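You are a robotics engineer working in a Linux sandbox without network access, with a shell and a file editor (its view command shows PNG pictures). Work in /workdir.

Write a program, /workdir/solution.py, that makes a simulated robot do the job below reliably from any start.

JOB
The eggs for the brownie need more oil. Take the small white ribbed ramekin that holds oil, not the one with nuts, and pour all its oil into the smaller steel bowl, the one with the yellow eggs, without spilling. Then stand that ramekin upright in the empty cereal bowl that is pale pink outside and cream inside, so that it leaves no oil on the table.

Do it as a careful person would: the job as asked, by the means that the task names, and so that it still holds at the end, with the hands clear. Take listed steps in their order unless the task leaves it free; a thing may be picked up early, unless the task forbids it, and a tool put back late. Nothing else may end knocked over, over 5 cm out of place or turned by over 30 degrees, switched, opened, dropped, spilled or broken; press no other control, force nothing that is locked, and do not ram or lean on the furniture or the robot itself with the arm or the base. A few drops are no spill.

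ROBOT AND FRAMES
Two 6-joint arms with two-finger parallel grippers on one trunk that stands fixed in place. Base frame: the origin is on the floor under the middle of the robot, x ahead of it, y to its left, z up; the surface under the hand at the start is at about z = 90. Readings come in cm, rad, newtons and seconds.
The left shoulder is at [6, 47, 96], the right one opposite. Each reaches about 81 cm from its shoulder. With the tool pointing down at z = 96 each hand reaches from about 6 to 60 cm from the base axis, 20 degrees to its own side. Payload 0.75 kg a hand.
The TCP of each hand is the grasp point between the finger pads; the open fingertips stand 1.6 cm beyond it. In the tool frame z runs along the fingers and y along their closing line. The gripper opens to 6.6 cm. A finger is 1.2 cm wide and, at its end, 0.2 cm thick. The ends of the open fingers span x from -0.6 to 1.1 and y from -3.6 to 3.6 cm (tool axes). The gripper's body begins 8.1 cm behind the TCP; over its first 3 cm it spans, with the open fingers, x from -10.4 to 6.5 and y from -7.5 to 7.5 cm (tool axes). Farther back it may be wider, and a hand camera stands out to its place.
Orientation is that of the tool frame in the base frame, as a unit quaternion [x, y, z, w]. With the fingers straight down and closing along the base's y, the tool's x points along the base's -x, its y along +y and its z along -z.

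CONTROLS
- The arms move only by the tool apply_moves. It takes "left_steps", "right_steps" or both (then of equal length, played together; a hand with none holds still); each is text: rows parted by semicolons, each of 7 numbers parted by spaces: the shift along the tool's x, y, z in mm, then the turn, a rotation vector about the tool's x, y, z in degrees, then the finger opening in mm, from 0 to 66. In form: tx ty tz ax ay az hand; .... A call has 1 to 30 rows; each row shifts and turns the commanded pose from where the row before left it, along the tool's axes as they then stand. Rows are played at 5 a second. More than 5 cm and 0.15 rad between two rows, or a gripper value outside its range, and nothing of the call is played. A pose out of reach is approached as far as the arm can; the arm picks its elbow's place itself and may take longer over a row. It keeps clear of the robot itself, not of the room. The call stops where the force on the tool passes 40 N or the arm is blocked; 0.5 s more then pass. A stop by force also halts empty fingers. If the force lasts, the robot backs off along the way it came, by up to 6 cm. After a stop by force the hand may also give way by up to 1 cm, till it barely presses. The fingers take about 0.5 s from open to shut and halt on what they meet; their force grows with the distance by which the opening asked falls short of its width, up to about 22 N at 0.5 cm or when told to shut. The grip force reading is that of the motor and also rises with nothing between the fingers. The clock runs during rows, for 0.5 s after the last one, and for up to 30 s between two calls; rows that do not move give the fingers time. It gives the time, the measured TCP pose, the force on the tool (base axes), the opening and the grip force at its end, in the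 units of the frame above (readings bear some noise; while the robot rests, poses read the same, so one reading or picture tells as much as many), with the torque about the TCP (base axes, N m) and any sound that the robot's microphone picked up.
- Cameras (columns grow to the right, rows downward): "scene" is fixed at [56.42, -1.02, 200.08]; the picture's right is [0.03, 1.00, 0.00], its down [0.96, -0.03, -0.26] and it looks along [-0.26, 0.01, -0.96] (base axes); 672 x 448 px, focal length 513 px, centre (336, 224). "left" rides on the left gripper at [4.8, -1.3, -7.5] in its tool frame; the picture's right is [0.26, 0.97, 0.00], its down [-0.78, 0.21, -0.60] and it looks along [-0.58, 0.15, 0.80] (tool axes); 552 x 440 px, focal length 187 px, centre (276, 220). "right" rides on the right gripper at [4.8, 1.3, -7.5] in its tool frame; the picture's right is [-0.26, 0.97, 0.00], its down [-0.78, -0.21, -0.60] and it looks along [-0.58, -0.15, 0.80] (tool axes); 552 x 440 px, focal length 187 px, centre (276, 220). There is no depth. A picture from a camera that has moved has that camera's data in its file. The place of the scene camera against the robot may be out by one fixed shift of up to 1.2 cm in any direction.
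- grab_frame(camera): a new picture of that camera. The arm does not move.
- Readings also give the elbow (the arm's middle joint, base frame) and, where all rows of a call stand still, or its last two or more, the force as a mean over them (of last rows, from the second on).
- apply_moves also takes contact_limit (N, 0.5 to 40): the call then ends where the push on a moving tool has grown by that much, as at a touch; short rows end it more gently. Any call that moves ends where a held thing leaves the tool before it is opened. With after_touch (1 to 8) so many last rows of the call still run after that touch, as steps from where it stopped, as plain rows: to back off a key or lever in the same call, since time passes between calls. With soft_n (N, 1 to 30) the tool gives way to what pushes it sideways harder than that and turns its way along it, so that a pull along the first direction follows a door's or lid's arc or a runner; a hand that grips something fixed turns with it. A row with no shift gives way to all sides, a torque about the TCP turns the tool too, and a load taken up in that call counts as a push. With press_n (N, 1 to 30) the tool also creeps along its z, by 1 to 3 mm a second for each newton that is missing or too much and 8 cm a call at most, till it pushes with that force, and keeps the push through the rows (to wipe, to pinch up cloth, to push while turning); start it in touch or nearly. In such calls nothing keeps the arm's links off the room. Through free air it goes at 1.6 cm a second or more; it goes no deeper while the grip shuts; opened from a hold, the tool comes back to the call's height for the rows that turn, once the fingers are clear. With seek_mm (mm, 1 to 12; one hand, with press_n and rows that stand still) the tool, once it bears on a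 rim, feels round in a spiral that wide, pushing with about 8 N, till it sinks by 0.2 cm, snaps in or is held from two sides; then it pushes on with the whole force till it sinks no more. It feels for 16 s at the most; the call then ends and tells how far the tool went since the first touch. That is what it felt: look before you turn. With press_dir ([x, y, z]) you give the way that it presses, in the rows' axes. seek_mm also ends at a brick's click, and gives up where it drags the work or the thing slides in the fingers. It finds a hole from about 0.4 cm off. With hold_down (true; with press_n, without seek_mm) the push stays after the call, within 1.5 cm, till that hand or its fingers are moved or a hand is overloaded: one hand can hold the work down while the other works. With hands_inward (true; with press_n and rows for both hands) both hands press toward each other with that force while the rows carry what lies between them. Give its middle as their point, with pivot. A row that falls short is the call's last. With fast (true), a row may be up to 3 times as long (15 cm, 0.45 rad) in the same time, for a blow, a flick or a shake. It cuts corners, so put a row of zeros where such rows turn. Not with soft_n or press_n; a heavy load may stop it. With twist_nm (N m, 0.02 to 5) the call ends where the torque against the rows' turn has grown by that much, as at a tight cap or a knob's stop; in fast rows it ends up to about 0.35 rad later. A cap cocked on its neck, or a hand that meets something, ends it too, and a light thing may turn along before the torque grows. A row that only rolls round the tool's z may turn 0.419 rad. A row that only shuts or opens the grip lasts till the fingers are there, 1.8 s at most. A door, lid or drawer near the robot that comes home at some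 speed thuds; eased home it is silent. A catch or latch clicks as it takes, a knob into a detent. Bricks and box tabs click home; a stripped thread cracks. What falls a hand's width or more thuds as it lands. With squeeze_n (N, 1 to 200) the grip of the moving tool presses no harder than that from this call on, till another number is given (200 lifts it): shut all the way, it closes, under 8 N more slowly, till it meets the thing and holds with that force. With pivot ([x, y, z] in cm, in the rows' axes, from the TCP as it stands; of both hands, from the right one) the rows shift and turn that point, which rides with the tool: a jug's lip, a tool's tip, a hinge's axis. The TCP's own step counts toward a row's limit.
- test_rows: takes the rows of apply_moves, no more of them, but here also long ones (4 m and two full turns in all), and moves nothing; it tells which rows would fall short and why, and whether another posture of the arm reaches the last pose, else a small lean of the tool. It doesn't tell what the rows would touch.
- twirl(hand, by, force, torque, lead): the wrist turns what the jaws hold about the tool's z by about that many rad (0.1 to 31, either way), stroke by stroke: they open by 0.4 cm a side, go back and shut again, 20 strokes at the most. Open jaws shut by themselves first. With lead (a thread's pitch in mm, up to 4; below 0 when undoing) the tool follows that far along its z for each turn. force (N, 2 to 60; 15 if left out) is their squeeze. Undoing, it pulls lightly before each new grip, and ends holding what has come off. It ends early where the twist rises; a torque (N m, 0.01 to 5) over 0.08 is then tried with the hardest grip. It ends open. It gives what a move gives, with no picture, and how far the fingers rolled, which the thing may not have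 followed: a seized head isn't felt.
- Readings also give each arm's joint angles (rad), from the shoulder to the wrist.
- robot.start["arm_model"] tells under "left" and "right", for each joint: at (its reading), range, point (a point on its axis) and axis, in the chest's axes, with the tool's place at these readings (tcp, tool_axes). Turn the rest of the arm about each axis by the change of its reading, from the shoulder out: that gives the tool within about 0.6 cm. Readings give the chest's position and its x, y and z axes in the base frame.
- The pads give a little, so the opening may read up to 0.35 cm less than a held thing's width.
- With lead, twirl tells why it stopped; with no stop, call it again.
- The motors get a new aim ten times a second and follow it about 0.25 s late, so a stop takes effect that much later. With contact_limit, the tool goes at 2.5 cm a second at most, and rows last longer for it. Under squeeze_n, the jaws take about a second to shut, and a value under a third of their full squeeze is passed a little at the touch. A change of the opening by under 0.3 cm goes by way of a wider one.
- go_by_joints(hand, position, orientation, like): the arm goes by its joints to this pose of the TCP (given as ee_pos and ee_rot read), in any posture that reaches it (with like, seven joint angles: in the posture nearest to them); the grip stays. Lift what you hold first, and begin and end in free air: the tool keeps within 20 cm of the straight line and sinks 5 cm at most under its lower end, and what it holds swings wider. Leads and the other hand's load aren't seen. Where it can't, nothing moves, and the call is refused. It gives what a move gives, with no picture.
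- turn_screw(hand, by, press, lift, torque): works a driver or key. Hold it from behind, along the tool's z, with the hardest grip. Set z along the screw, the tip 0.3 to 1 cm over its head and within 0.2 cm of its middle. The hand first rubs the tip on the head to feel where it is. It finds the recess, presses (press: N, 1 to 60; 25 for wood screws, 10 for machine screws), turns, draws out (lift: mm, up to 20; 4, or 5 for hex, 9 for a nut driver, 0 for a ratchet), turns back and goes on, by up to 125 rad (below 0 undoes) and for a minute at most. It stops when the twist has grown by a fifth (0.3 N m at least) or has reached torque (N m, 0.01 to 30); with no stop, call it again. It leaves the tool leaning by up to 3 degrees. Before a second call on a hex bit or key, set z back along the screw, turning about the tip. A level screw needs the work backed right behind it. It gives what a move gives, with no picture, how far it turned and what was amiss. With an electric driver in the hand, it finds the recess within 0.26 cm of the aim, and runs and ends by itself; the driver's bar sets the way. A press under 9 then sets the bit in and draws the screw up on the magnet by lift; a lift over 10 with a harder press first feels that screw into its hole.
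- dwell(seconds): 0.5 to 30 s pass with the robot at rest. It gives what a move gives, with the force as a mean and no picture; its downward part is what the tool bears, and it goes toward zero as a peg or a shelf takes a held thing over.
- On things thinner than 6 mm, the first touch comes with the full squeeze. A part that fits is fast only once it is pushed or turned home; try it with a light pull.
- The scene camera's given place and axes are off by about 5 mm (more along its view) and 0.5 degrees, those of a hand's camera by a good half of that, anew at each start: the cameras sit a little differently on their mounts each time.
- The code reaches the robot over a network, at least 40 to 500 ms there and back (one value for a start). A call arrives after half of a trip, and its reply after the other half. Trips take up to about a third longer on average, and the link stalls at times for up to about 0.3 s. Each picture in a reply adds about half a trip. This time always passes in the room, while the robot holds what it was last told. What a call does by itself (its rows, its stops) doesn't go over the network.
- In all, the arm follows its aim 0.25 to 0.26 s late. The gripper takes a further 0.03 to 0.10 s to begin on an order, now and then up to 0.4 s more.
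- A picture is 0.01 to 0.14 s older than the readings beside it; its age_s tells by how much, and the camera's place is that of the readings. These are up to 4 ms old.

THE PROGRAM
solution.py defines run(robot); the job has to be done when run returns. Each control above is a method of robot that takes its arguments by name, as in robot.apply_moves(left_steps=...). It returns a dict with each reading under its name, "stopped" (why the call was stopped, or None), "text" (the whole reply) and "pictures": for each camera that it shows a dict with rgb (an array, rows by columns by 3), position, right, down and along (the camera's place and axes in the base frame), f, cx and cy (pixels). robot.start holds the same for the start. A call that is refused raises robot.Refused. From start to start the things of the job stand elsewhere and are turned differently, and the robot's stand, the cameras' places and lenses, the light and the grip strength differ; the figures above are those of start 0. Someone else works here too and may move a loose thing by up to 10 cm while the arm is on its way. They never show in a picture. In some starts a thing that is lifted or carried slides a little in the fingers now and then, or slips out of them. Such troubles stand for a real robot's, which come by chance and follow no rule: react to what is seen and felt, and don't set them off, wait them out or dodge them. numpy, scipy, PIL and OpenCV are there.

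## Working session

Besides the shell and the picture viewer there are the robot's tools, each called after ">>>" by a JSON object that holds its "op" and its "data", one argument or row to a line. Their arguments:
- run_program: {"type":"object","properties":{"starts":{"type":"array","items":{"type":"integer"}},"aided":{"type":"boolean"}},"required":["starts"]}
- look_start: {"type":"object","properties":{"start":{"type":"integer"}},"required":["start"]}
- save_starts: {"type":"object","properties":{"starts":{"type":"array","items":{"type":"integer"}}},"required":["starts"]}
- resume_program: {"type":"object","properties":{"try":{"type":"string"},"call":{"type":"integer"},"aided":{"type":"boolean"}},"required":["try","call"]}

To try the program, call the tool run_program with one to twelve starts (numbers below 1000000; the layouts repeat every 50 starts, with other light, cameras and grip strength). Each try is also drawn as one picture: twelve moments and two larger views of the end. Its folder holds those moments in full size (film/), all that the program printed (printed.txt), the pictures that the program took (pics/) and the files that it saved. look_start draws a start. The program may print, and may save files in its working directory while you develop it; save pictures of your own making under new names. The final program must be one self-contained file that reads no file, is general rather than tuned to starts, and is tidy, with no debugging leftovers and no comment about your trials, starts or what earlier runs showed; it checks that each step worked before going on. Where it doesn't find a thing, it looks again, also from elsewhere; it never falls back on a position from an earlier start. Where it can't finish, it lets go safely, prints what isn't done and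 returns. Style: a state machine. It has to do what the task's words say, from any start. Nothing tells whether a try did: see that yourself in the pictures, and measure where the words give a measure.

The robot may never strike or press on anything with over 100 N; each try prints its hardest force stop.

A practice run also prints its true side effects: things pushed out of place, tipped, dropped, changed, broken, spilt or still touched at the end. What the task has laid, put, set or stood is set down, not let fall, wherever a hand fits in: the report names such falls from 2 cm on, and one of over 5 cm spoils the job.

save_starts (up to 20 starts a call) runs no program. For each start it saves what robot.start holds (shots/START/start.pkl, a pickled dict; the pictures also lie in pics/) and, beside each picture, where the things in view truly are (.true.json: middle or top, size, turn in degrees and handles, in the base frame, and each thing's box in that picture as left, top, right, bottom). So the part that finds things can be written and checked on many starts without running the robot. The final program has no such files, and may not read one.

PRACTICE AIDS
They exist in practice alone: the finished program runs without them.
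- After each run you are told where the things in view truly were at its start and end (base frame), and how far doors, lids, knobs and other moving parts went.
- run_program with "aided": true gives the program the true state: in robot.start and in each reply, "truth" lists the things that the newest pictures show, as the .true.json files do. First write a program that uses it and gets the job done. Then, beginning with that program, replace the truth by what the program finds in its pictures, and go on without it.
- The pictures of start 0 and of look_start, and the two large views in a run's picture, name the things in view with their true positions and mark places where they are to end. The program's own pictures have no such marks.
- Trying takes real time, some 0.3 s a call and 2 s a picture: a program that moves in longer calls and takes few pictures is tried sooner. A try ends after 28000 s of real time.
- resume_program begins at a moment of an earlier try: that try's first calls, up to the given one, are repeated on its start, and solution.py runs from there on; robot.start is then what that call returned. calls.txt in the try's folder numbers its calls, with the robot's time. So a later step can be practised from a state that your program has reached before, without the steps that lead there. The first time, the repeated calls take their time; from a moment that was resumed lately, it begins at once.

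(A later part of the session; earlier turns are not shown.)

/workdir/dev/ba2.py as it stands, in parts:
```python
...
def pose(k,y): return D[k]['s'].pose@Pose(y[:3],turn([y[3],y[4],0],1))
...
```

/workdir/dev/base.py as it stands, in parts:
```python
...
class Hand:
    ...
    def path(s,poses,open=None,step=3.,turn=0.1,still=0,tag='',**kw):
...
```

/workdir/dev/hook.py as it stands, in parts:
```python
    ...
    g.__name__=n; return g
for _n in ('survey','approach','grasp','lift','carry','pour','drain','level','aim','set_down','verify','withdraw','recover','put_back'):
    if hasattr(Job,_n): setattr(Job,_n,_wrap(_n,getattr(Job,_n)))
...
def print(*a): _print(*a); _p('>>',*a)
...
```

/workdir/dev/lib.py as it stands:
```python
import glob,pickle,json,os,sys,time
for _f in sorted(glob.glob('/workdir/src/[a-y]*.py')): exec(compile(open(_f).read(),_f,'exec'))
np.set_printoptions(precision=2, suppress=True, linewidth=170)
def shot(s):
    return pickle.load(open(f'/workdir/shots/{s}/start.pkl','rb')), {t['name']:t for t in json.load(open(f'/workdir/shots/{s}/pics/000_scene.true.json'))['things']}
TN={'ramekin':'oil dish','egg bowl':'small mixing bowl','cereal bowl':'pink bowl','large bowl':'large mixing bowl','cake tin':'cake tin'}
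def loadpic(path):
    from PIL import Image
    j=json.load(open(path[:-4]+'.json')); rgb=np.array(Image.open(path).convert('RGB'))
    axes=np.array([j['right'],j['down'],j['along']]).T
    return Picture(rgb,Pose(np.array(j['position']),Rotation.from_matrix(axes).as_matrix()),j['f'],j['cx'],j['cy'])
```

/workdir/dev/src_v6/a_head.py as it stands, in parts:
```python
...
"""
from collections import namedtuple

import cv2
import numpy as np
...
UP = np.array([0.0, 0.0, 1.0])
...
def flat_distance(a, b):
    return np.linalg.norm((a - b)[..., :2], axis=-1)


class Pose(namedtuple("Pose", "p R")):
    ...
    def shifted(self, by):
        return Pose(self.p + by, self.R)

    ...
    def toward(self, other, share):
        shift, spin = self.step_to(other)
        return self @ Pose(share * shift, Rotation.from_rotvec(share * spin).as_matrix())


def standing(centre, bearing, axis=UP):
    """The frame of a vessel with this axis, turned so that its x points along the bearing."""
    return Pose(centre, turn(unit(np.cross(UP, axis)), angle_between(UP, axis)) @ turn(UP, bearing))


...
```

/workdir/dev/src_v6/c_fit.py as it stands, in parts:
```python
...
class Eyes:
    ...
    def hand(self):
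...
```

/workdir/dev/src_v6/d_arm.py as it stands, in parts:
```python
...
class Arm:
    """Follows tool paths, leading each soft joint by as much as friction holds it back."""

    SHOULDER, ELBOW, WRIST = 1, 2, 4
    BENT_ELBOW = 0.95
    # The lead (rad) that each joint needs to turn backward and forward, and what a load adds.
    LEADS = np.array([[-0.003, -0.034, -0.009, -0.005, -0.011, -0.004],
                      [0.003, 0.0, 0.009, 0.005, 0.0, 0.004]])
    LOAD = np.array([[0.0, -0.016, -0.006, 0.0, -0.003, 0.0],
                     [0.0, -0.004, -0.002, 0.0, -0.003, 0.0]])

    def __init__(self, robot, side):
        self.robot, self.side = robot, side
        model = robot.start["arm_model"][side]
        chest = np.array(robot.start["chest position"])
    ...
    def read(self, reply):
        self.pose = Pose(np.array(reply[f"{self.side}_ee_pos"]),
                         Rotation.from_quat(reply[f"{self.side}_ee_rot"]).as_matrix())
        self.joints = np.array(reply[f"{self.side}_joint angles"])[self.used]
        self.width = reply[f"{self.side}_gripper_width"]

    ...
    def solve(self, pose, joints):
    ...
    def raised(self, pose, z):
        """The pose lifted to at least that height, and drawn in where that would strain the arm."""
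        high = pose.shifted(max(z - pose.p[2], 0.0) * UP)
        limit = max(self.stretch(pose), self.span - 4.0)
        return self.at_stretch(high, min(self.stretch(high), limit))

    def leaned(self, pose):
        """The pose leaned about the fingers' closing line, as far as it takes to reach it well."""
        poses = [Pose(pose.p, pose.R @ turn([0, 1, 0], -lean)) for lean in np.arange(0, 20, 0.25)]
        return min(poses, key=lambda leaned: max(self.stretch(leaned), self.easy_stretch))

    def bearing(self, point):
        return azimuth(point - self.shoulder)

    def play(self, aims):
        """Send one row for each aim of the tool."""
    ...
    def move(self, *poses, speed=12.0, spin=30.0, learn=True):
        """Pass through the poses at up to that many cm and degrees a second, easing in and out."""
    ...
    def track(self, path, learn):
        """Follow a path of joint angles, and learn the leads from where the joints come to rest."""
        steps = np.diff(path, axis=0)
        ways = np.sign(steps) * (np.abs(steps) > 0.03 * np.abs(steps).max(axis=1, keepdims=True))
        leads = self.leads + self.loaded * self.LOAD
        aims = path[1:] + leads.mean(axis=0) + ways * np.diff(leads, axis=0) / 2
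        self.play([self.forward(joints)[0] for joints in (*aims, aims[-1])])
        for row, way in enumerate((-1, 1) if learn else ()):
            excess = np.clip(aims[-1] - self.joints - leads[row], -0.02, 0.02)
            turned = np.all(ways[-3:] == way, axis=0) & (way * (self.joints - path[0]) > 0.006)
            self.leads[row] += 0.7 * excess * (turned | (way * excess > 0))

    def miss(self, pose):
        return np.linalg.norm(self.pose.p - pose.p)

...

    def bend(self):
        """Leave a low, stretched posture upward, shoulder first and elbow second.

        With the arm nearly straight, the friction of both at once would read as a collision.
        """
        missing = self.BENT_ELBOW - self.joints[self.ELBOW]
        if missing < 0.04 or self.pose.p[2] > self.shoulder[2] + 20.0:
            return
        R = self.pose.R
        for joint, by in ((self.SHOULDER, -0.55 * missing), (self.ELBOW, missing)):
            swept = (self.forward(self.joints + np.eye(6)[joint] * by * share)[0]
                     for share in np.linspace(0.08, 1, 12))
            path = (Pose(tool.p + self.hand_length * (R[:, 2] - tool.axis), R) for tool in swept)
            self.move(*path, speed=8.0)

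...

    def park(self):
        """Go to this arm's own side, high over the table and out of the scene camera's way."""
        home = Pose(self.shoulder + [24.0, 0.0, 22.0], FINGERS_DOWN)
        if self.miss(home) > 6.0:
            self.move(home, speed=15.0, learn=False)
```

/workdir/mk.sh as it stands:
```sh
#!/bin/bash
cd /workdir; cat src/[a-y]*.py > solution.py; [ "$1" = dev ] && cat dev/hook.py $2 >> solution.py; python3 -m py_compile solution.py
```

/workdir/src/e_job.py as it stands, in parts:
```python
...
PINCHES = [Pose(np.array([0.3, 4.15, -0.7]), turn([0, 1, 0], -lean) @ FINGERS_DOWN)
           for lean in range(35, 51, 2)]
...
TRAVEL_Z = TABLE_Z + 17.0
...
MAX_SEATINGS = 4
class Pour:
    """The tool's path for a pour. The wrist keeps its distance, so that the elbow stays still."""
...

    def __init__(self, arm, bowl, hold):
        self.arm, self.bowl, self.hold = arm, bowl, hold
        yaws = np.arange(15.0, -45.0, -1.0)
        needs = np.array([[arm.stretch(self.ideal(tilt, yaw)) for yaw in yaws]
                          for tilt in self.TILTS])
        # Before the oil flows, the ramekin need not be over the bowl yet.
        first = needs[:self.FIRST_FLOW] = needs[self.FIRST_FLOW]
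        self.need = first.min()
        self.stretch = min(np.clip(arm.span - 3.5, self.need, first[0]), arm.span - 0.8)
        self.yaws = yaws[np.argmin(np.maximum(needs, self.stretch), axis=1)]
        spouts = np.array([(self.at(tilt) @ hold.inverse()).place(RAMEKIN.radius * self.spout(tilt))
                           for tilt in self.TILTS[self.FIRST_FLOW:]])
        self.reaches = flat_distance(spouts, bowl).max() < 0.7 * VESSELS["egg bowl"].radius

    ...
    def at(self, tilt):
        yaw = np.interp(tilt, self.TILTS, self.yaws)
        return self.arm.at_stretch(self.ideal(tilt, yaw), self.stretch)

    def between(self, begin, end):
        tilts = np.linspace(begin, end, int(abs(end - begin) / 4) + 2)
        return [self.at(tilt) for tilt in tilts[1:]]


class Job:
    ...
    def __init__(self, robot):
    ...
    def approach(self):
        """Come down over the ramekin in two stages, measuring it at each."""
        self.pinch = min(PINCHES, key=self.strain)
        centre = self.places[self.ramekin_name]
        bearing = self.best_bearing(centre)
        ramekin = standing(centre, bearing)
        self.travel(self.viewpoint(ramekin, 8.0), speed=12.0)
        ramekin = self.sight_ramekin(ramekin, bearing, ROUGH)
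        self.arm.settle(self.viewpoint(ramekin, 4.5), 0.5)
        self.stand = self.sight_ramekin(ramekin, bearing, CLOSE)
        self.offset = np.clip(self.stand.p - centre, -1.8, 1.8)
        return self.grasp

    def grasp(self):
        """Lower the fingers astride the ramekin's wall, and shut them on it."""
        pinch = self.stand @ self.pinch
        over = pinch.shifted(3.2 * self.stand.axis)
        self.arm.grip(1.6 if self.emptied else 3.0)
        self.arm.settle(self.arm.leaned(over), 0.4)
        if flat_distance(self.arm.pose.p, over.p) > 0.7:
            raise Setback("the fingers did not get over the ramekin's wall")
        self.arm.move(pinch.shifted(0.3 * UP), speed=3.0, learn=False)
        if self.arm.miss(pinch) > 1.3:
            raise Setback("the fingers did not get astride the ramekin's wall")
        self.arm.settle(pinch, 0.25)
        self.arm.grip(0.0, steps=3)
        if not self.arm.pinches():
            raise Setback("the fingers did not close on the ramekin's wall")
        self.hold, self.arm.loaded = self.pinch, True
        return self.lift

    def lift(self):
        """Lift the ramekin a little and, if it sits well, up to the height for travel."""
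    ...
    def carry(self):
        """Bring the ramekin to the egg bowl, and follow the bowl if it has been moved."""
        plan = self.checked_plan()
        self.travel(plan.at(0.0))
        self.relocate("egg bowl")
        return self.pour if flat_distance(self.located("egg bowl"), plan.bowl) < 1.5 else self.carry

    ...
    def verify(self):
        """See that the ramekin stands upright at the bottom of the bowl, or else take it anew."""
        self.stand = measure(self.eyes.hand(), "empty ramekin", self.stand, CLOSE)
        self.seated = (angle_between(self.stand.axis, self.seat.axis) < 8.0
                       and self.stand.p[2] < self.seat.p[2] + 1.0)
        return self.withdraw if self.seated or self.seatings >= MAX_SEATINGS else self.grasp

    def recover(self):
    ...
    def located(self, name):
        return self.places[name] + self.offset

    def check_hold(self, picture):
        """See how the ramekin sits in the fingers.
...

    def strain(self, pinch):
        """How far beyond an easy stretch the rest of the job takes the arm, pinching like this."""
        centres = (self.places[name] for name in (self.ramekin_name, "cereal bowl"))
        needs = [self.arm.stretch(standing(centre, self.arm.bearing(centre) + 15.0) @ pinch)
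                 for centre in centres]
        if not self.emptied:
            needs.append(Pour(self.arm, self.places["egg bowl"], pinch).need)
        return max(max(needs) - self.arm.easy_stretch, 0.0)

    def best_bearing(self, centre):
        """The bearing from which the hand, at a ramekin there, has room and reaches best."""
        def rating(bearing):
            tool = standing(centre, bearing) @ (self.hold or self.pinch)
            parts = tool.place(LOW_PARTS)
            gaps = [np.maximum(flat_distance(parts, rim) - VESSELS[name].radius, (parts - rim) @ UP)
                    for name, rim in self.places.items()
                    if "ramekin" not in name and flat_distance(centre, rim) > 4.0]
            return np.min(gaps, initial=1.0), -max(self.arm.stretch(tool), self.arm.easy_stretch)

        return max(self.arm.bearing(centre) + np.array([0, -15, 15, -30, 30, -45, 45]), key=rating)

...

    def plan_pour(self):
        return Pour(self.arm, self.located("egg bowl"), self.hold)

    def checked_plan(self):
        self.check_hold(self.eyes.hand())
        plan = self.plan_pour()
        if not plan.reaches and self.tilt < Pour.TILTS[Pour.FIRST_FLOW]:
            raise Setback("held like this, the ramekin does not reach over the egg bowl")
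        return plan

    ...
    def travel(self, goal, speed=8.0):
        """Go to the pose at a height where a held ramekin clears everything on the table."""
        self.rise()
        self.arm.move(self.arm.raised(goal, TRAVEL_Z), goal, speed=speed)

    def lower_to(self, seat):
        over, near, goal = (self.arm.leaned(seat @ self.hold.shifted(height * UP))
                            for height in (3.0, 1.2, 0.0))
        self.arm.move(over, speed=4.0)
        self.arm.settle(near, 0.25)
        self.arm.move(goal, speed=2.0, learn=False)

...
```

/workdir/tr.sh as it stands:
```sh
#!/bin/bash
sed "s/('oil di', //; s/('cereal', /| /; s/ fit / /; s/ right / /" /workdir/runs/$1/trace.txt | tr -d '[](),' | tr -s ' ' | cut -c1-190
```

View /workdir/dev/g.png

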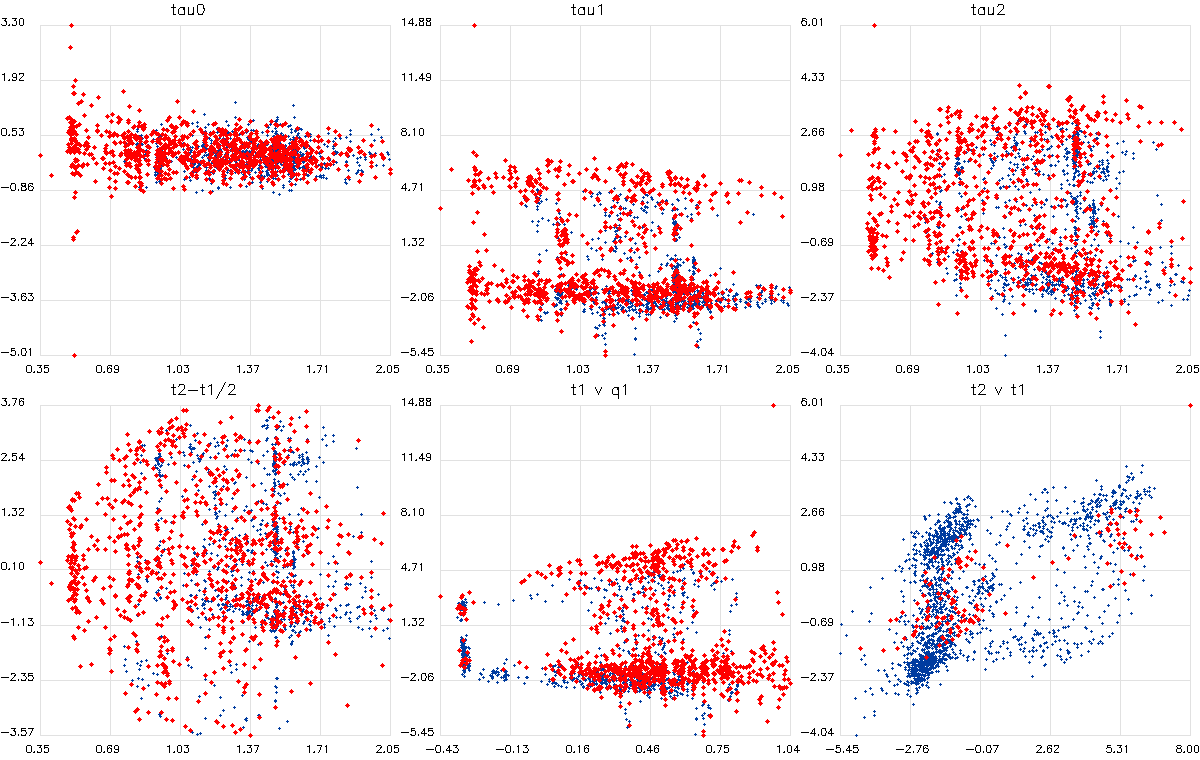

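```bash
cd /workdir && ./tr.sh 020_start21 | grep -v "find\|^!!" | sed 's/ lead.*//' | cut -c1-125 | awk 'NR>12' | sed -n '1,12p;30,200p'
```

```text
 pic 10 31.3 18.7 92.3 0 | 58.4 -2.8 93.1 0
 full 31.06 18.77 94.82 d -0.14 -0.07 0.03 ax -0.6 -1.5 sc 0.66
== grasp lean 49
 mv 12 r t 23.0 27.3 20.5 97.3 err -0.02 -0.08 0.01 F 5. 18. 3. w 3.02 el 0.87
 mv 13 r t 25.4 27.3 20.5 94.4 err -0.13 -0.05 -0.34 F 1. 4. 6. w 3.02 el 0.94
 mv 14 r t 27.0 27.3 20.5 94.1 err 0.09 0.09 -0.01 F 0. 4. 6. w 3.02 el 0.94
== lift
 mv 18 r t 32.8 27.6 20.6 96.6 err -0.12 0.08 -0.81 F -0. 2. -11. w 0.63 el 0.89
 pic 19 31.4 19.3 92.9 3 | 58.4 -2.8 93.1 0
 held 31.34 19.27 95.43 d 0.09 0.37 -0.97 ax 2.1 -3.4 sc 0.68 hold -0.04 4.12 0.11 13.2 -2.4
 mv 20 r t 35.4 26.4 17.1 107. err 0.86 2.9 -8.69 F -4. -10. 2. w 0.01 el 0.92
>> lift: stopped in row 5 right hand: the held thing left the tool; the commanded pose is now the measured one
 pic 36 scene 31.6 19.4 92.3 0 | 58.4 -2.8 93.1 0
 pic 37 31.6 19.4 92.3 0 | 58.4 -2.8 93.1 0
 full 31.33 19.41 94.78 d -0.06 -0.03 0.02 ax -0.4 -1.2 sc 0.64
== grasp lean 49
 mv 39 r t 72.5 27.2 20.1 97.3 err 0.05 0.12 -0.17 F -2. -4. 4. w 3.02 el 0.86
 mv 40 r t 74.8 27.2 20.1 94.4 err 0.03 0.07 -0.04 F 1. 4. 7. w 3.02 el 0.92
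 mv 41 r t 76.4 27.2 20.1 94.1 err 0.03 -0.04 -0.07 F 7. 16. -1. w 3.02 el 0.93
== lift
 mv 45 r t 82.2 27.3 20.1 96.6 err 0.04 0.17 0.27 F 0. 1. -10. w 0.52 el 0.88
 pic 46 31.7 20.3 95.0 16 | 58.4 -2.8 93.1 0
 held 31.43 19.7 97.31 d -0.04 0.14 -0.22 ax -1.6 -16.4 sc 0.69 hold 0.04 4.09 -0.52 -0.9 -0.2
 mv 47 r t 86.8 26.1 17. 107. err 0.18 -0.05 0.19 F 2. 5. -10. w 0.52 el 0.88
 mv 48 r t 88.6 25.9 16. 109.2 err -0. -0.04 0.25 F 11. 30. 3. w 0.52 el 0.88
 mv 49 r t 90.3 26. 16.1 107.2 err 0.06 -0.04 -0.2 F 5. 15. 5. w 0.51 el 0.96
== carry
 pic 50 30.3 16.0 105.2 16 | 58.4 -2.8 93.1 0
 held 30.14 15.43 107.51 d -0. 0.06 0.03 ax -2. -16.2 sc 0.69 hold -0.03 4.08 -0.51 -0.6 -0. 
 mv 51 r t 94.6 35. 10. 107.8 err 0.16 -0.11 0.18 F -13. -28. -14. w 0.52 el 0.51
 pic 52 scene 38.8 8.0 106.0 1 | 58.4 -2.8 93.1 0
== pour
 mv 53 r t 97.4 37.4 15.1 109.1 err 0.19 0.08 -0.13 F 4. 8. 5. w 0.51 el 0.52
 pic 54 41.3 14.0 106.4 19 | 58.4 -2.8 93.1 0
 held 41.2 13.27 108.68 d -0.02 -0.04 -0.01 ax 1.7 -19.5 sc 0.66 hold 0.02 4.09 -0.51 -0.4 0.1
 mv 56 r t 107.9 45.3 19.9 112. err -0.06 0.07 0.46 F 0. -1. 2. w 0.51 el 0.51
 pic 57 46.5 21.1 108.2 80 | 58.4 -2.8 93.1 0
 held 46.51 18.87 108.66 d 0.08 -0.09 0.02 ax 6.8 -56. sc 0.69 hold -0.04 4.11 -0.52 -0.6 1.5
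 mv 59 r t 117.3 48.8 14.5 113.1 err -0.05 0.26 -0.09 F -6. -6. 2. w 0.5 el 0.51
== drain
 pic 61 46.6 17.3 110.5 121 | 58.4 -2.8 93.1 0
 held 47.13 15.74 109.16 d 0.04 -0.01 -0.05 ax 23.4 -43.6 sc 0.70 hold -0.08 4.14 -0.49 -0.7 2.5
== level
 mv 63 r t 129.7 35.1 9.9 107.8 err 6.96 10.89 -2.68 F -8. -11. -1. w 0.51 el 0.52
>> level: stopped in row 7 right hand: the force on the tool passed its limit at 40 N the readings are from after the stop; t
== recover
== level
 mv 64 r t 130.9 35.1 9.9 107.8 err 6.88 10.77 -4.41 F -13. -16. -2. w 0.49 el 0.56
>> level: stopped in row 3 right hand: the force on the tool passed its limit at 40 N the readings are from after the stop; t
== recover
== level
 mv 65 r t 132.0 35.1 9.9 107.8 err 6.65 10.6 -5.64 F -6. -8. -0. w 0.48 el 0.59
>> level: stopped in row 3 right hand: the force on the tool passed its limit at 40 N the readings are from after the stop; t
== recover
== level
 mv 66 r t 135.8 35.1 9.9 107.8 err -0.03 -0.63 0.84 F -0. -2. -10. w 0.48 el 0.56
== aim
 pic 67 scene 38.6 7.3 106.5 2 | 58.4 -2.8 93.1 0
 mv 68 r t 139.0 31.6 2.8 119. err -0.2 -0.56 0.55 F 13. 26. 15. w 0.48 el 0.60
 mv 69 r t 142.0 33. 5.5 108.6 err -0.05 -0.13 -0.71 F 11. 20. 7. w 0.46 el 1.02
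 mv 70 r t 146.3 53.3 -2.8 104.8 err -0.2 -0.23 1.88 F -21. -17. -9. w 0.43 el 0.85
 pic 71 56.8 -5.0 104.5 16 | 58.4 -2.8 93.1 0
 held 56.44 -5.57 106.73 d -0.07 -0.12 -0.4 ax -6.8 -15.9 sc 0.61 hold 0.08 4.14 -0.37 -9.4 -0.8
 cere 58.23 -2.79 96.2 d -0.3 -0.21 -0.07 ax -0. -0.3 sc 0.65
 mv 72 r t 151.1 54.6 -0.8 102.3 err 0.04 -0.13 1.32 F -14. -14. -5. w 0.43 el 0.83
 mv 73 r t 152.8 54.6 -0.8 102.3 err -0.53 -0.33 -1.36 F -2. -3. 2. w 0.43 el 0.88
 mv 74 r t 154.6 54.6 -0.8 102.3 err 0.22 -0.24 0.01 F -22. -18. -8. w 0.43 el 0.84
 pic 75 58.6 -3.0 100.4 17 | 58.4 -2.8 93.1 0
 held 58.09 -3.56 102.67 d -0.01 0. 0. ax -10. -14.6 sc 0.59 hold 0.08 4.13 -0.37 -9.3 -0.8
 cere 58.2 -2.75 96.23 d -0.03 0.04 0.03 ax 0.4 -1.2 sc 0.67
== set_down
 mv 76 r t 159.0 54.9 -0.4 99.1 err 0.02 0.26 0.14 F -23. -20. -7. w 0.43 el 0.83
 mv 77 r t 161.0 54.9 -0.4 97.3 err -0.1 -0.01 -0.32 F -1. -2. 2. w 0.43 el 0.84
 mv 78 r t 162.5 54.9 -0.4 97.3 err 0.1 -0.04 0.3 F 14. 12. -5. w 0.43 el 0.82
 mv 79 r t 164.1 54.9 -0.4 97.3 err -0.22 -0.12 -0.93 F 7. 4. 6. w 0.43 el 0.85
 mv 80 r t 165.7 54.9 -0.3 96.1 err 0.04 0.03 0.14 F 2. 1. 4. w 0.43 el 0.83
 pic 81 58.6 -2.4 94.2 12 | 58.4 -2.8 93.1 0
 pic 83 58.6 -2.4 94.1 12 | 58.3 -2.8 93.1 0
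 mv 84 r t 170.9 54.9 -0.4 101.5 err -0.04 -0.06 -0.81 F -0. 0. -8. w 0.84 el 0.84
== verify
 pic 85 58.5 -2.3 94.1 12 | 58.3 -2.7 93.1 0
 empt 58.14 -2.7 96.31 d -0.07 0.07 -0.19 ax -6.6 -11.5 sc 0.64
== grasp lean 49
 mv 87 r t 175.5 54.6 -0.6 98.9 err -0.43 0.68 -1.09 F 15. 12. -2. w 1.54 el 1.30
 mv 88 r t 177.2 54.6 -0.6 98.9 err -0.06 0.1 -0.81 F 11. 9. -7. w 1.54 el 1.31
 mv 89 r t 179.0 54.6 -0.6 98.9 err -0.14 0.29 -0.04 F 3. 2. -7. w 1.54 el 1.30
 mv 90 r t 181.3 55. 0. 96.1 err -0.2 0.4 0.38 F -11. -9. 8. w 1.55 el 1.29
 mv 91 r t 183.1 55. 0. 95.8 err -0.2 0.5 0.59 F 3. 2. 8. w 1.57 el 1.30
 mv 92 r t 184.9 55. 0. 95.8 err -0.34 0.45 0.27 F -6. -1. 8. w 1.57 el 1.30
 mv 93 r t 186.4 55. 0. 95.8 err -0.18 0.31 0.18 F 0. 3. 9. w 1.57 el 1.30
>> grasp: stopped in row 2 right hand: the held thing left the tool; the commanded pose is now the measured one
== recover
 mv 95 r t 191.4 54.9 0.2 101.7 err 0.18 -0.19 -0.46 F 0. 2. -9. w 1.11 el 1.20
== survey
== withdraw
 mv 96 r t 193.8 55.1 0. 107. err 0.37 -0.47 -0.49 F 3. 4. -7. w 1.11 el 1.05
 mv 97 r t 198.9 30. -47. 118. err -0.52 -1.83 0.65 F 3. 1. -8. w 1.11 el 1.49
 pic 99 scene 58.7 -2.3 94.0 10
== approach
 mv 100 r t 207.2 53.2 -2.6 103.6 err 0.3 -0.09 -1.14 F -13. -9. -1. w 6.59 el 0.94
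 pic 101 scene 58.7 -2.3 94.0 10 | 58.3 -2.6 93.1 0
 pic 102 58.7 -2.3 94.0 10 | 58.3 -2.6 93.1 0
 empt 58.17 -2.54 96.27 d -0.43 -0.54 -0.03 ax -8.9 -6.2 sc 0.65
 mv 103 r t 211.1 54.3 -0.3 99.8 err -0.01 0.18 -0.21 F 3. 2. 6. w 6.59 el 1.15
 pic 104 scene 58.7 -2.3 94.0 10 | 58.3 -2.6 93.1 0
 pic 105 58.7 -2.3 94.0 10 | 58.3 -2.6 93.1 0
 empt 58.09 -2.45 96.31 d -0.07 0.09 0.04 ax -7.5 -5.9 sc 0.66
== grasp lean 43
 mv 107 r t 215.4 54.5 -0.1 98.6 err 0.45 -0.23 -0.02 F -19. -14. -2. w 1.57 el 1.12
 mv 108 r t 217.0 54.5 -0.1 98.6 err 0.4 -0.27 -0.53 F 20. 17. 0. w 1.57 el 1.13
 mv 109 r t 218.5 54.5 -0.1 98.6 err 0.01 -0.19 -0.53 F 8. 7. -6. w 1.57 el 1.13
 mv 110 r t 220.9 54.9 0.2 95.8 err 0.11 0.11 0.55 F 2. 2. 9. w 1.57 el 1.14
 mv 111 r t 222.7 54.9 0.2 95.5 err 0.19 0.07 0.66 F 1. 1. 7. w 1.57 el 1.15
 mv 112 r t 224.2 54.9 0.2 95.5 err -0.07 0.16 0.31 F -4. -1. 8. w 1.57 el 1.15
 mv 113 r t 225.8 54.9 0.2 95.5 err -0.21 0.23 -0.08 F 6. 6. 10. w 1.56 el 1.15
== lift
 mv 117 r t 231.2 54.9 0.4 98.2 err 0.55 -0.36 0.7 F 2. 1. -12. w 0.66 el 1.10
 pic 118 59.3 -2.0 97.2 20 | 58.4 -2.4 93.1 0
 held 58.7 -2.59 99.46 d 0.19 0.17 -0.3 ax -12.7 -16.9 sc 0.56 hold 0.01 4.17 -0.55 -3.6 -2.5
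 mv 119 r t 235.2 54.9 -0.5 107. err 0.24 -0.37 0.21 F 2. 3. -11. w 0.53 el 0.94
== aim
 pic 120 scene 59.2 -2.7 105.6 24 | 58.4 -2.4 93.1 0
 mv 121 r t 237.9 53.1 -3.2 104.6 err 0.22 -0.08 -0.35 F -21. -15. -7. w 0.53 el 0.82
 pic 122 57.6 -4.2 102.4 12 | 58.4 -2.4 93.1 0
 held 57.23 -4.58 104.72 d -0.04 0.15 -0.03 ax -6.7 -11.2 sc 0.60 hold -0.13 4.1 -0.3 -6.3 0.2
 cere 58.22 -2.44 96.17 d 0.32 -0.19 0.06 ax 0.5 -0.3 sc 0.69
 mv 123 r t 241.8 54.1 -2. 102.4 err 0.13 -0.37 -0.87 F -13. -8. -2. w 0.53 el 0.84
 mv 124 r t 243.6 54.1 -2. 102.4 err 0.33 -0.02 0.35 F 4. 4. -8. w 0.53 el 0.82
 mv 125 r t 245.1 54.1 -2. 102.4 err 0.21 -0.14 0.01 F 29. 20. 3. w 0.53 el 0.83
 pic 126 58.5 -2.9 100.5 15 | 58.4 -2.4 93.1 0
 held 58.13 -3.49 102.76 d -0.03 0.01 0.01 ax -5.8 -15.1 sc 0.60 hold -0.13 4.07 -0.3 -6.2 0.3
 cere 58.19 -2.41 96.14 d -0.03 0.03 -0.03 ax 0.7 -0.7 sc 0.66
== set_down
 mv 127 r t 249.6 54.3 -1.2 99.1 err 0.11 0.05 -0. F -24. -17. -6. w 0.53 el 0.83
 mv 128 r t 251.5 54.3 -1.2 97.3 err -0.13 -0.06 -0.06 F -0. -2. 3. w 0.53 el 0.84
 mv 129 r t 253.7 54.3 -1.2 96.1 err 0.08 0.11 0.05 F 6. 3. 6. w 0.53 el 0.82
 pic 130 58.6 -1.9 94.1 11 | 58.4 -2.4 93.1 0
 pic 132 58.4 -2.0 94.1 11 | 58.2 -2.4 93.1 0
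 mv 133 r t 259.1 54.4 -1.1 101.8 err 0.17 -0.03 -0.47 F 16. 11. -1. w 0.97 el 0.82
== verify
 pic 134 58.3 -2.0 94.1 11 | 58.2 -2.4 93.1 0
 empt 57.98 -2.4 96.32 d -0.27 -0.06 -0.04 ax -3. -11.1 sc 0.71
== grasp lean 43
 mv 136 r t 263.4 54. -1.3 98.9 err 0.13 0.06 -0.23 F 23. 15. -1. w 1.57 el 1.09
 mv 137 r t 265.8 54.2 -0.6 96. err 0.18 -0.04 0.49 F 1. -0. 7. w 1.57 el 1.11
 mv 138 r t 267.6 54.2 -0.6 95.7 err 0.23 0.05 0.72 F 3. -0. 8. w 1.57 el 1.11
 mv 139 r t 269.1 54.2 -0.6 95.7 err -0.26 0.06 -0.03 F 1. 0. 7. w 1.57 el 1.12
 mv 140 r t 270.7 54.2 -0.6 95.7 err -0.11 0.05 -0.13 F -17. -11. 4. w 1.58 el 1.12
== lift
 mv 144 r t 276.5 54.4 -0.6 98.5 err -0.09 -0.04 0.17 F 1. 1. -11. w 0.64 el 1.06
 pic 145 58.3 -1.8 96.8 14 | 58.2 -2.4 93.1 0
 held 58.38 -2.14 98.84 d 0.27 0.29 -0.35 ax -1.9 -15.7 sc 0.50 hold -0.01 4.3 -0.45 3.9 -2.2
 held 58.49 -2.04 98.74 d 0.38 0.39 -0.46 ax -0.4 -15.3 sc 0.50 hold -0.11 4.37 -0.43 4.7 -3.6
 held 58.49 -2.04 98.74 d 0.38 0.39 -0.46 ax -0.3 -15.3 sc 0.50 hold -0.11 4.37 -0.43 4.7 -3.6
 mv 146 r t 282.6 53.3 -1.4 107. err -0.03 -0.07 0.14 F 1. 1. -11. w 0.62 el 0.93
== aim
 pic 147 scene 57.2 -2.5 105.3 16 | 58.2 -2.4 93.1 0
 mv 148 r t 285.3 51.2 -3.3 104.7 err 0.08 0.11 -0.35 F 2. 2. 6. w 0.62 el 1.00
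 pic 149 54.8 -5.5 102.6 2 | 58.2 -2.4 93.1 0
 held 54.38 -5.55 105.23 d -0.62 -0.06 0.48 ax -4.5 -1.3 sc 0.59 hold 0.24 3.93 -0.71 0.9 -0.4
 cere 58.08 -2.34 96.23 d 0.79 -0.3 0.12 ax -1.2 -0.9 sc 0.71
 mv 150 r t 290.0 54. -1.3 101.9 err 0.07 0.03 -0.33 F -24. -18. -9. w 0.62 el 0.84
 pic 151 57.5 -3.6 99.8 2 | 58.2 -2.4 93.1 0
 held 57.16 -3.72 102.35 d 0.03 0.01 -0.01 ax -3. -3.3 sc 0.58 hold 0.22 3.94 -0.7 1.1 -0.5
 cere 58. -2.37 96.2 d -0.08 -0.03 -0.02 ax 0.2 -1.1 sc 0.68
== set_down
 mv 152 r t 294.3 54.8 -0. 98.7 err 0.16 0.33 0.28 F -2. -2. 2. w 0.55 el 0.82
 mv 153 r t 296.2 54.8 -0. 96.9 err -0.2 -0.01 -0.3 F 4. 2. 3. w 0.55 el 0.84
 mv 154 r t 297.8 54.8 -0. 96.9 err -0.06 -0.12 -0.51 F -9. -8. -0. w 0.55 el 0.83
 mv 155 r t 299.4 54.8 -0. 96.9 err 0.1 0.24 0.4 F 26. 21. 0. w 0.55 el 0.82
 mv 156 r t 301.8 54.8 0. 95.7 err -0.04 0.21 0.39 F 6. 5. 8. w 0.55 el 0.83
 pic 157 58.3 -2.0 94.1 5 | 58.2 -2.3 93.1 1
 pic 159 58.2 -1.9 94.0 7 | 58.1 -2.3 93.1 0
 mv 160 r t 306.8 54.9 0.2 101.5 err 0.07 -0.06 -1.09 F 8. 8. -3. w 1.06 el 0.83
== verify
 pic 161 58.1 -1.8 94.1 11 | 58.1 -2.3 93.1 0
 empt 57.88 -2.25 96.33 d -0.06 -0.07 -0.39 ax -1.4 -12.1 sc 0.63
== grasp lean 43
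 mv 163 r t 311.1 54.5 -0.3 99.2 err 0.13 -0.02 -0.41 F 22. 16. -0. w 1.56 el 1.11
 mv 164 r t 312.6 54.5 -0.3 99.2 err -0.03 0.03 -0.07 F 17. 13. -3. w 1.56 el 1.12
 mv 165 r t 315.0 54.6 0.4 96.4 err -0.04 0.04 0.21 F 4. 1. 5. w 1.56 el 1.14
 mv 166 r t 316.6 54.6 0.4 96.1 err 0.01 0.06 0.33 F 3. 2. 8. w 1.55 el 1.14
 mv 167 r t 318.1 54.6 0.4 96.1 err 0.05 -0.11 0.14 F -0. 0. 6. w 1.55 el 1.15
```

```bash
cd /workdir && ./tr.sh 020_start21 | grep " pic" | tail -2; for d in runs/01[1-8]_start* runs/020_start*; do r=$(basename $d); ./tr.sh $r | awk -v r=$r '/^== lift/{f=1; n++; printf "\n%s ",r} /^== (recover|verify)/{f=0} f&&/ mv /{for(i=1;i<=NF;i++) if($i=="w") w=$(i+1)} f&&/ held /{sub(/.*hold/,""); if(f==1) printf "w %s x %s y %s z %s roll %s | pitch", w,$1,$2,$3,$5; printf " %s",$4; f=2}'; done | cut -c1-150; grep -n "^PINCH" dev/src_v*/e_job.py
```

```text
 pic 184 58.1 -2.0 94.0 5 | 57.9 -2.2 93.1 0
 pic 186 58.1 -2.0 94.0 5 | 57.9 -2.2 93.1 0

011_start0 w 0.63 x -0.09 y 4.17 z -0.33 roll -3.7 | pitch -1.9 -1.6 0. -1.2 -1.6 -2.8 -2.5 -1.2
011_start1 w 0.54 x -0.05 y 4.05 z -0.37 roll 0.9 | pitch -0.5 -0.6 -0.4 0.8 -0.2 -0.8 1.2 1.2
011_start12 w  x !! y 15 z 't: roll 'stopped | pitch 32.3' in
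011_start12 w 0.01 x !! y 40 z 't: roll 'stopped | pitch 84.9' in
011_start18 w 0.63 x -0.11 y 4.15 z -0.35 roll -2.5 | pitch -1.6 -1.4 -1.3 -0.5 -1.6 -1.6 0.4 -2.2
011_start6 w 0.73 x 0.14 y 4.12 z -0.6 roll -2.2 | pitch -0.7 2.3 1.3 0.3 -0.1 1.6 0.8 0.6
012_start2 w 0.63 x 0.16 y 4.05 z -0.71 roll 1. | pitch -0.5 -0.6 -0.8 -1.7 -0.9 -1.6 -1.7 -2.
012_start7 w 0.61 x 0.19 y 4.08 z -0.67 roll -2.5 | pitch -0.4 -0.6 -0.4 -1.1 -5.1 -5.4 -5.5 -5.6
013_start12 w 0.44 x -0.73 y 4.21 z -1.01 roll 1.8 | pitch -12.6 37.4' in
013_start12 w 0.67 x 0.24 y 4.03 z -0.93 roll -2.5 | pitch -0.4 -0.2 -2. -2.1 -5.8 -10.7 -11.1 -11.
013_start15 
013_start15 w 0.54 x 0.09 y 4.05 z -0.65 roll -0.4 | pitch -1. -5.3 -5.3 -5.8 -8.7 -15.6 -16. -15.7
013_start19 w 0.61 x 0.16 y 4.05 z -0.86 roll -1.4 | pitch 0. -0.1 -5.9 -9.1 -11.4 -12.5 -16.9 -17.2
013_start8 w 0.73 x 0.3 y 4.05 z -0.98 roll -2. | pitch -0.8 -0.5 -0.8 -0.5 -0.7 -1.1 -1.3 -1.
014_start10 w 0.6 x 0.23 y 4.07 z -0.77 roll -2.2 | pitch -1.3 -1.3 -6.6 -6.7 -7. -14.1 -14.2
014_start10 w 0.64 x 0.14 y 4.1 z -0.6 roll -2.6 | pitch -3.3 -8.4 -8.4
014_start10 w 0.68 x 0.09 y 4.1 z -0.66 roll -1.7 | pitch -3.8 -3.8 -3.8 -3.7 -3.9
014_start10 w 0.64 x 0.19 y 4.06 z -0.67 roll -2.4 | pitch -1.1 -1.1 -1.2 -1. -1.1
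014_start10 w 0.67 x 0.24 y 4.04 z -0.77 roll -3.1 | pitch -1.9 -1.9 -1.9 -1.6 -1.9
014_start10 w 0.67 x 0.42 y 4.18 z -0.84 roll -9.4 | pitch -5.6 -5.9 -6.
014_start10 w 0.71 x 0.33 y 4.12 z -0.74 roll -7.5 | pitch -3.2 -3.4 -7.5
014_start10 w 0.67 x 0.06 y 4.14 z -0.51 roll -3.2 | pitch -4.4 -4.4 -3.2 -3.7 -3.9
014_start10 w 0.7 x 0.24 y 4.07 z -0.88 roll -2.6 | pitch -2.1 -2. -8.2
014_start10 w 0.53 x -0.18 y 4.09 z 0.08 roll 0.1 | pitch 3. 3.2 2.9
014_start11 w 0.61 x 0.29 y 4.02 z -0.99 roll -1.5 | pitch -0.7 -1.2 -1.9 -1.8 -10.3 -15.5
014_start13 w 0.51 x 0.02 y 4.08 z -0.69 roll 1.3 | pitch -0.6 -0.3 -0.3 -4.4 -4.3 -7.6 -7.8
014_start13 w 0.57 x 0.02 y 4.16 z -0.57 roll -1.1 | pitch -2. -2. -2. -3. -2.1
014_start9 w 0.65 x 0. y 4.17 z -0.62 roll -2.4 | pitch -2.7 -2.9 -2.7 -3.1 -3.5 -3.6 -3.4
015_start11 w 0.6 x 0.25 y 4.04 z -0.82 roll -1.4 | pitch -0.5 -0.4 -0.7 -4.7 -4.9 -12.9 -13.
015_start16 w 0.55 x 0.22 y 4.05 z -0.72 roll -0.7 | pitch -0.6 -0.6 -0.2 -1.3 -0.7 -10.7 -11.3
015_start17 w 0.7 x 0.09 y 4.07 z -0.63 roll -2.3 | pitch -1. -1.6 -1. -1.6 -1.1 -1.5 -2.1
015_start53 w 0.7 x 0.17 y 4.08 z -0.75 roll -2.3 | pitch -1. -1.2 -0.8 -1.2 -1.2 -1.9 -2.
016_start103 w 0.73 x 0.17 y 4.1 z -0.79 roll -2.1 | pitch -1. -1.1 -4.5 -6.1 -6.5 -15.4 -15.4
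016_start103 w 0.69 x 0.09 y 4.18 z -0.71 roll -2. | pitch -3.2 -6.2 -6.4
016_start59 w 0.75 x 0.28 y 4.12 z -0.93 roll -1.6 | pitch -0.8 -1.2 -0.9 -1.5 -1.8 -5.3 -5.2
016_start60 w 0.69 x 0.24 y 4.1 z -0.74 roll -2. | pitch -1.2 -0.8 -1.1 -0.8 -0.7 -1. -1.7
016_start63 w 0.62 x 0.13 y 4.1 z -0.83 roll -0.4 | pitch -1.
016_start63 w 0.53 x 0.2 y 4.01 z -0.91 roll -0.3 | pitch -1. -0.8 -0.9
016_start63 w 0.53 x 0.17 y 4.02 z -0.76 roll -0.2 | pitch -0.6 -0.7 -0.8 -1. -1. -1.7 -1.8
017_start100 w 0.6 x -0.07 y 4.14 z -0.32 roll -3.6 | pitch -2. -2.3 -6.4
017_start100 w 0.64 x 0.03 y 4.16 z -0.39 roll -3.2 | pitch -1.7 109.6' in
017_start112 w 0.72 x 0.22 y 4.06 z -0.84 roll -1.8 | pitch -0.8 -0.6 -0.6 -1.1 -0.6 -1.3 -1.5
017_start116 w 0.63 x 0.08 y 4.08 z -0.52 roll -2.7 | pitch -0.9 -1.1 -0.8 -1.1 -0.9 -1.6 -2.
017_start118 w 0.74 x 0.41 y 4.01 z -1.07 roll -3.2 | pitch -2. -2. -5.2 -5.3 -9.4 -21.7 -21.9
017_start50 w 0.69 x 0.24 y 4.07 z -0.79 roll -3. | pitch -1.8 -1.6 -1.7 -1.7 -1.9 -6.8 -6.6
017_start51 w 0.68 x 0.25 y 4.03 z -0.9 roll 0.7 | pitch -0.7 -1. -2.2 -1.9 -1.9 -2.6 -2.8
017_start58 w 0.74 x 0.22 y 4.08 z -0.84 roll -1.5 | pitch -0.9 -0.6 -0.8 -1.6 -1.6 -4.8 -5.1
017_start62 w 0.76 x 0.27 y 4.02 z -0.91 roll -2.4 | pitch -1. -0.8 -0.9 -1. -1.1 -2.2 -2.1
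017_start65 w 0.59 x 0.03 y 4.05 z -0.65 roll 2.2 | pitch -0.8 -0.7 -0.9 -1.8 -1.6 -2. -2.
017_start68 w 0.65 x 0.09 y 4.13 z -0.63 roll -2.9 | pitch -1.9 -1.8 -1.8 -1.7 -2.7 -2.6 -2.6
018_start12 w 0.78 x 0.26 y 4.02 z -1.08 roll -1.9 | pitch -0.8 -3.7 -3.5 -3.8 -7.4 -8.5 -8.5
018_start152 w 0.62 x 0.31 y 3.99 z -0.96 roll 2.2 | pitch -0.3 -0.3 -0.7 -3.7 -3.5 -8.5 -8.6
018_start154 w 0.7 x 0.11 y 4.1 z -0.82 roll -2.1 | pitch -4.4 -4.5 -8.5 -9.1 -8.9 -23.2 -24.4
018_start154 w 0.67 x 0.2 y 4.02 z -0.62 roll -2.5 | pitch -3. -3.7 -0.6 139.1' in
018_start154 w 0.88 x -0.09 y 4.31 z 2.22 roll -4.8 | pitch -1. -1. -1. hand
018_start154 w 0.6 x 0.14 y 4.08 z -0.7 roll -1.2 | pitch -0.7 -2. -1.
018_start155 w 0.63 x 0.25 y 4. z -0.96 roll -1.4 | pitch -0.7 -1. -0.1 -1.1 -0.6 -1. -0.6
018_start157 w 0.63 x 0.23 y 4.02 z -0.96 roll -0.6 | pitch 0.2 -0. -0. -1.5 -0.5 -2.1 -3.4
020_start21 w 0.63 x -0.04 y 4.12 z 0.11 roll -2.4 | pitch 13.2 35.4' in
020_start21 w 0.52 x 0.04 y 4.09 z -0.52 roll -0.2 | pitch -0.9 -0.6 -0.4 -0.6 -0.7
020_start21 w 0.66 x 0.01 y 4.17 z -0.55 roll -2.5 | pitch -3.6 -6.3 -6.2
020_start21 w 0.64 x -0.01 y 4.3 z -0.45 roll -2.2 | pitch 3.9 4.7 4.7 0.9 1.1
020_start21 w 0.63 x 0.15 y 4.04 z -0.66 roll 0.1 | pitch 5.6 5.6 5.6 1.5 0.4
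020_start22 w 0.91 x 0.28 y 4.02 z -0.8 roll -3.8 | pitch 9.8 10.4
020_start22 w 0.91 x 0.32 y 3.99 z -0.65 roll -2.5 | pitch 12. 13.6
020_start22 w 0.9 x 0.28 y 4.01 z -0.61 roll -3. | pitch 11. 11.2
020_start22 w 0.88 x 0.23 y 3.99 z -0.6 roll -3.9 | pitch 12.5 12.5 12.5 11.5
020_start28 w 0.71 x 0.31 y 4.06 z -0.99 roll -2.3 | pitch -1.3 -1.2 -1.2 -1.2 -1.4 -2.2 -2.4
020_start71 w 0.62 x 0.16 y 4. z -0.68 roll -0.4 | pitch 6.9 6.9 6.2 3.5 3.9
dev/src_v1/e_job.py:5:PINCH = Pose(np.array([0.0, 4.15, -0.6]), turn([0, 1, 0], -LEAN) @ np.diag([-1.0, 1.0, -1.0]))
dev/src_v2/e_job.py:5:PINCH = Pose(np.array([0.0, 4.15, -0.6]), turn([0, 1, 0], -LEAN) @ np.diag([-1.0, 1.0, -1.0]))
dev/src_v3/e_job.py:5:PINCH = Pose(np.array([0.3, 4.15, -0.4]), turn([0, 1, 0], -35.0) @ FINGERS_DOWN)
dev/src_v4/e_job.py:5:PINCH = Pose(np.array([0.3, 4.15, -0.55]), turn([0, 1, 0], -35.0) @ FINGERS_DOWN)
dev/src_v5/e_job.py:5:PINCH = Pose(np.array([0.3, 4.15, -0.55]), turn([0, 1, 0], -35.0) @ FINGERS_DOWN)
dev/src_v6/e_job.py:5:PINCH = Pose(np.array([0.3, 4.15, -0.7]), turn([0, 1, 0], -35.0) @ FINGERS_DOWN)
```

```bash
cd /workdir && python - <<'E'
import sys; sys.path.insert(0,'dev'); from ed import F
def R(a,c): F('src/e_job.py').rep(a,c)
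def A(a,c): F('src/d_arm.py').rep(a,c)
F('src/a_head.py').rep('from collections import namedtuple\n','from collections import namedtuple\nfrom contextlib import suppress\n')
A('''    """Follows tool paths, leading each soft joint by as much as friction holds it back."""
''','''    """Follows tool paths, leading each soft joint by as much as friction holds it back.

    With the arm nearly straight, shoulder and elbow are never driven opposite ways, as the
    friction of both would then add up and read as a collision.
    """
''')
A('    BENT_ELBOW = 0.95\n','    STRAIGHT_ELBOW, BENT_ELBOW = 0.75, 0.95\n')
A('''        leads = self.leads + self.loaded * self.LOAD
''','''        straight = np.ix_(path[1:, self.ELBOW] < self.STRAIGHT_ELBOW, [self.SHOULDER, self.ELBOW])
        ways[straight] = np.sign(steps[straight].sum(axis=1, keepdims=True))
        leads = self.leads + self.loaded * self.LOAD
''')
F('src/d_arm.py').between('    def bend(self):','    def park(self):','''    def folding(self, pose, least_bend):
        """The legs of a way up out of a low, stretched pose: shoulder first, elbow second."""
        joints = self.solve(pose, self.joints)
        if joints[self.ELBOW] > least_bend or pose.p[2] > self.shoulder[2] + 20.0:
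            return
        missing = self.BENT_ELBOW - joints[self.ELBOW]
        for joint, by in ((self.SHOULDER, -0.55 * missing), (self.ELBOW, missing)):
            sweep = np.linspace(joints, joints + by * np.eye(6)[joint], 13)
            yield [Pose(tool.p + self.hand_length * (pose.axis - tool.axis), pose.R)
                   for tool, _ in map(self.forward, sweep)]
            joints = sweep[-1]

    def bend(self):
        for leg in self.folding(self.pose, self.BENT_ELBOW - 0.04):
            self.move(*leg[1:], speed=8.0)

    def reach(self, goal, z, speed):
        """Go to the goal at that height at least, and unfold the arm toward it if it lies far."""
        legs = [leg[::-1] for leg in self.folding(goal, self.STRAIGHT_ELBOW)][::-1]
        entry = legs[0][0] if legs else goal
        self.move(self.raised(entry, z), entry, speed=speed)
        for leg in legs:
            self.move(*leg[1:], speed=speed)

    def grip(self, opening, steps=1):
        """Set the opening. Only the width at the end counts, not what is brushed on the way."""
        for width in np.linspace(self.opening, opening, steps + 1)[1:]:
            self.opening = width
            with suppress(Setback):
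                self.play([self.command] * 2)

''')
R('self.arm.move(self.arm.raised(goal, TRAVEL_Z), goal, speed=speed)','self.arm.reach(goal, TRAVEL_Z, speed)')
R('def __init__(self, arm, bowl, hold):','def __init__(self, arm, bowl, hold, stretch=None):')
R('''        self.need = first.min()
        self.stretch = min(np.clip(arm.span - 3.5, self.need, first[0]), arm.span - 0.8)
''','''        wanted = np.clip(arm.span - 3.5, first.min(), first[0])
        self.stretch = stretch or min(wanted, arm.span - 0.8)
        self.shortfall = first.min() - self.stretch
''')
F('src/e_job.py').between('    def strain(self, pinch):','    def best_bearing','''    def best_pinch(self):
        """The steepest pinch, which holds best, that reaches all that is left to do."""
        def strain(pinch, name):
            vessel = standing(self.places[name], self.arm.bearing(self.places[name]) + 15.0)
            return self.arm.stretch(vessel @ pinch) - self.arm.easy_stretch

        def shortfall(pinch):
            pour = 0.0 if self.emptied else Pour(self.arm, self.places["egg bowl"], pinch).shortfall
            return max(strain(pinch, self.ramekin_name), pour, strain(pinch, "cereal bowl") + 2, 0)

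        return min(PINCHES, key=shortfall)

''')
R('self.pinch = min(PINCHES, key=self.strain)','self.pinch = self.best_pinch()')
F('src/e_job.py').between('    def plan_pour(self):','        if not plan.reaches','''    def plan_pour(self, in_place=True):
        """The pour for the present hold; in place, the arm keeps the stretch that it has."""
        stretch = self.arm.stretch(self.arm.pose) if in_place else None
        return Pour(self.arm, self.located("egg bowl"), self.hold, stretch)

    def checked_plan(self, in_place=True):
        self.check_hold(self.eyes.hand())
        plan = self.plan_pour(in_place)
''')
R('''        plan = self.checked_plan()
        self.travel(plan.at(0.0))''','''        plan = self.checked_plan(in_place=False)
        self.travel(plan.at(0.0))''')
R('''        return self.lift

''','''        in_seat = self.seat is not None and flat_distance(self.stand.p, self.seat.p) < 1.2
        return self.straighten if in_seat else self.lift

''')
R('''        return self.withdraw if self.seated or self.seatings >= MAX_SEATINGS else self.grasp
''','''        if self.seated or self.seatings >= MAX_SEATINGS:
            return self.withdraw
        self.places["empty ramekin"] = self.stand.p - self.offset
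        self.pinch = self.best_pinch()
        return self.grasp

    def straighten(self):
        """Raise a ramekin that stood askew just off the bowl's bottom, to set it down anew."""
        self.seat = self.seat.shifted((self.stand.p - self.seat.p) * [1, 1, 0])
        self.arm.move(self.arm.leaned(self.seat @ self.hold.shifted(2.0 * UP)), speed=3.0)
        self.check_hold(self.eyes.hand())
        return self.set_down
''')
R('''        self.arm.move(over, speed=4.0)
''','''        if self.arm.miss(goal) > 3.0:
            self.arm.move(over, speed=4.0)
''')
h=open('dev/hook.py').read().replace("'verify','withdraw'","'verify','straighten','withdraw'")
open('dev/hook.py','w').write(h)
E
./mk.sh dev; awk 'length>100' src/*.py; cat > dev/t_fold.py <<'E'
exec(open('/workdir/dev/lib.py').read())
class R: start=shot(0)[0]
A=Arm(R,'right'); home=A.joints.copy()
# does a one-shot solve from the home posture land in the same branch as path following?
bad=0;n=0
for x in range(28,66,4):
  for y in range(-40,24,4):
    for P in (PINCHES[0],PINCHES[-1]):
      for d in (-45,0,15,45):
        c=np.array([x,y,102.0]); T=standing(c,A.bearing(c)+d)@P
        if A.stretch(T)>A.span-0.75: continue
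        q=home
        for s in np.linspace(0,1,30)[1:]: q=A.solve(A.pose.toward(T,s),q)
        n+=1
        try:
            q2=A.solve(T,home)
            if abs(q2-q)[:3].max()>0.02: bad+=1; print(x,y,d,q,q2)
        except Setback: bad+=1; print('fail',x,y,d)
print(n,bad)
E
python dev/t_fold.py | tail
```

```text
931 0
```

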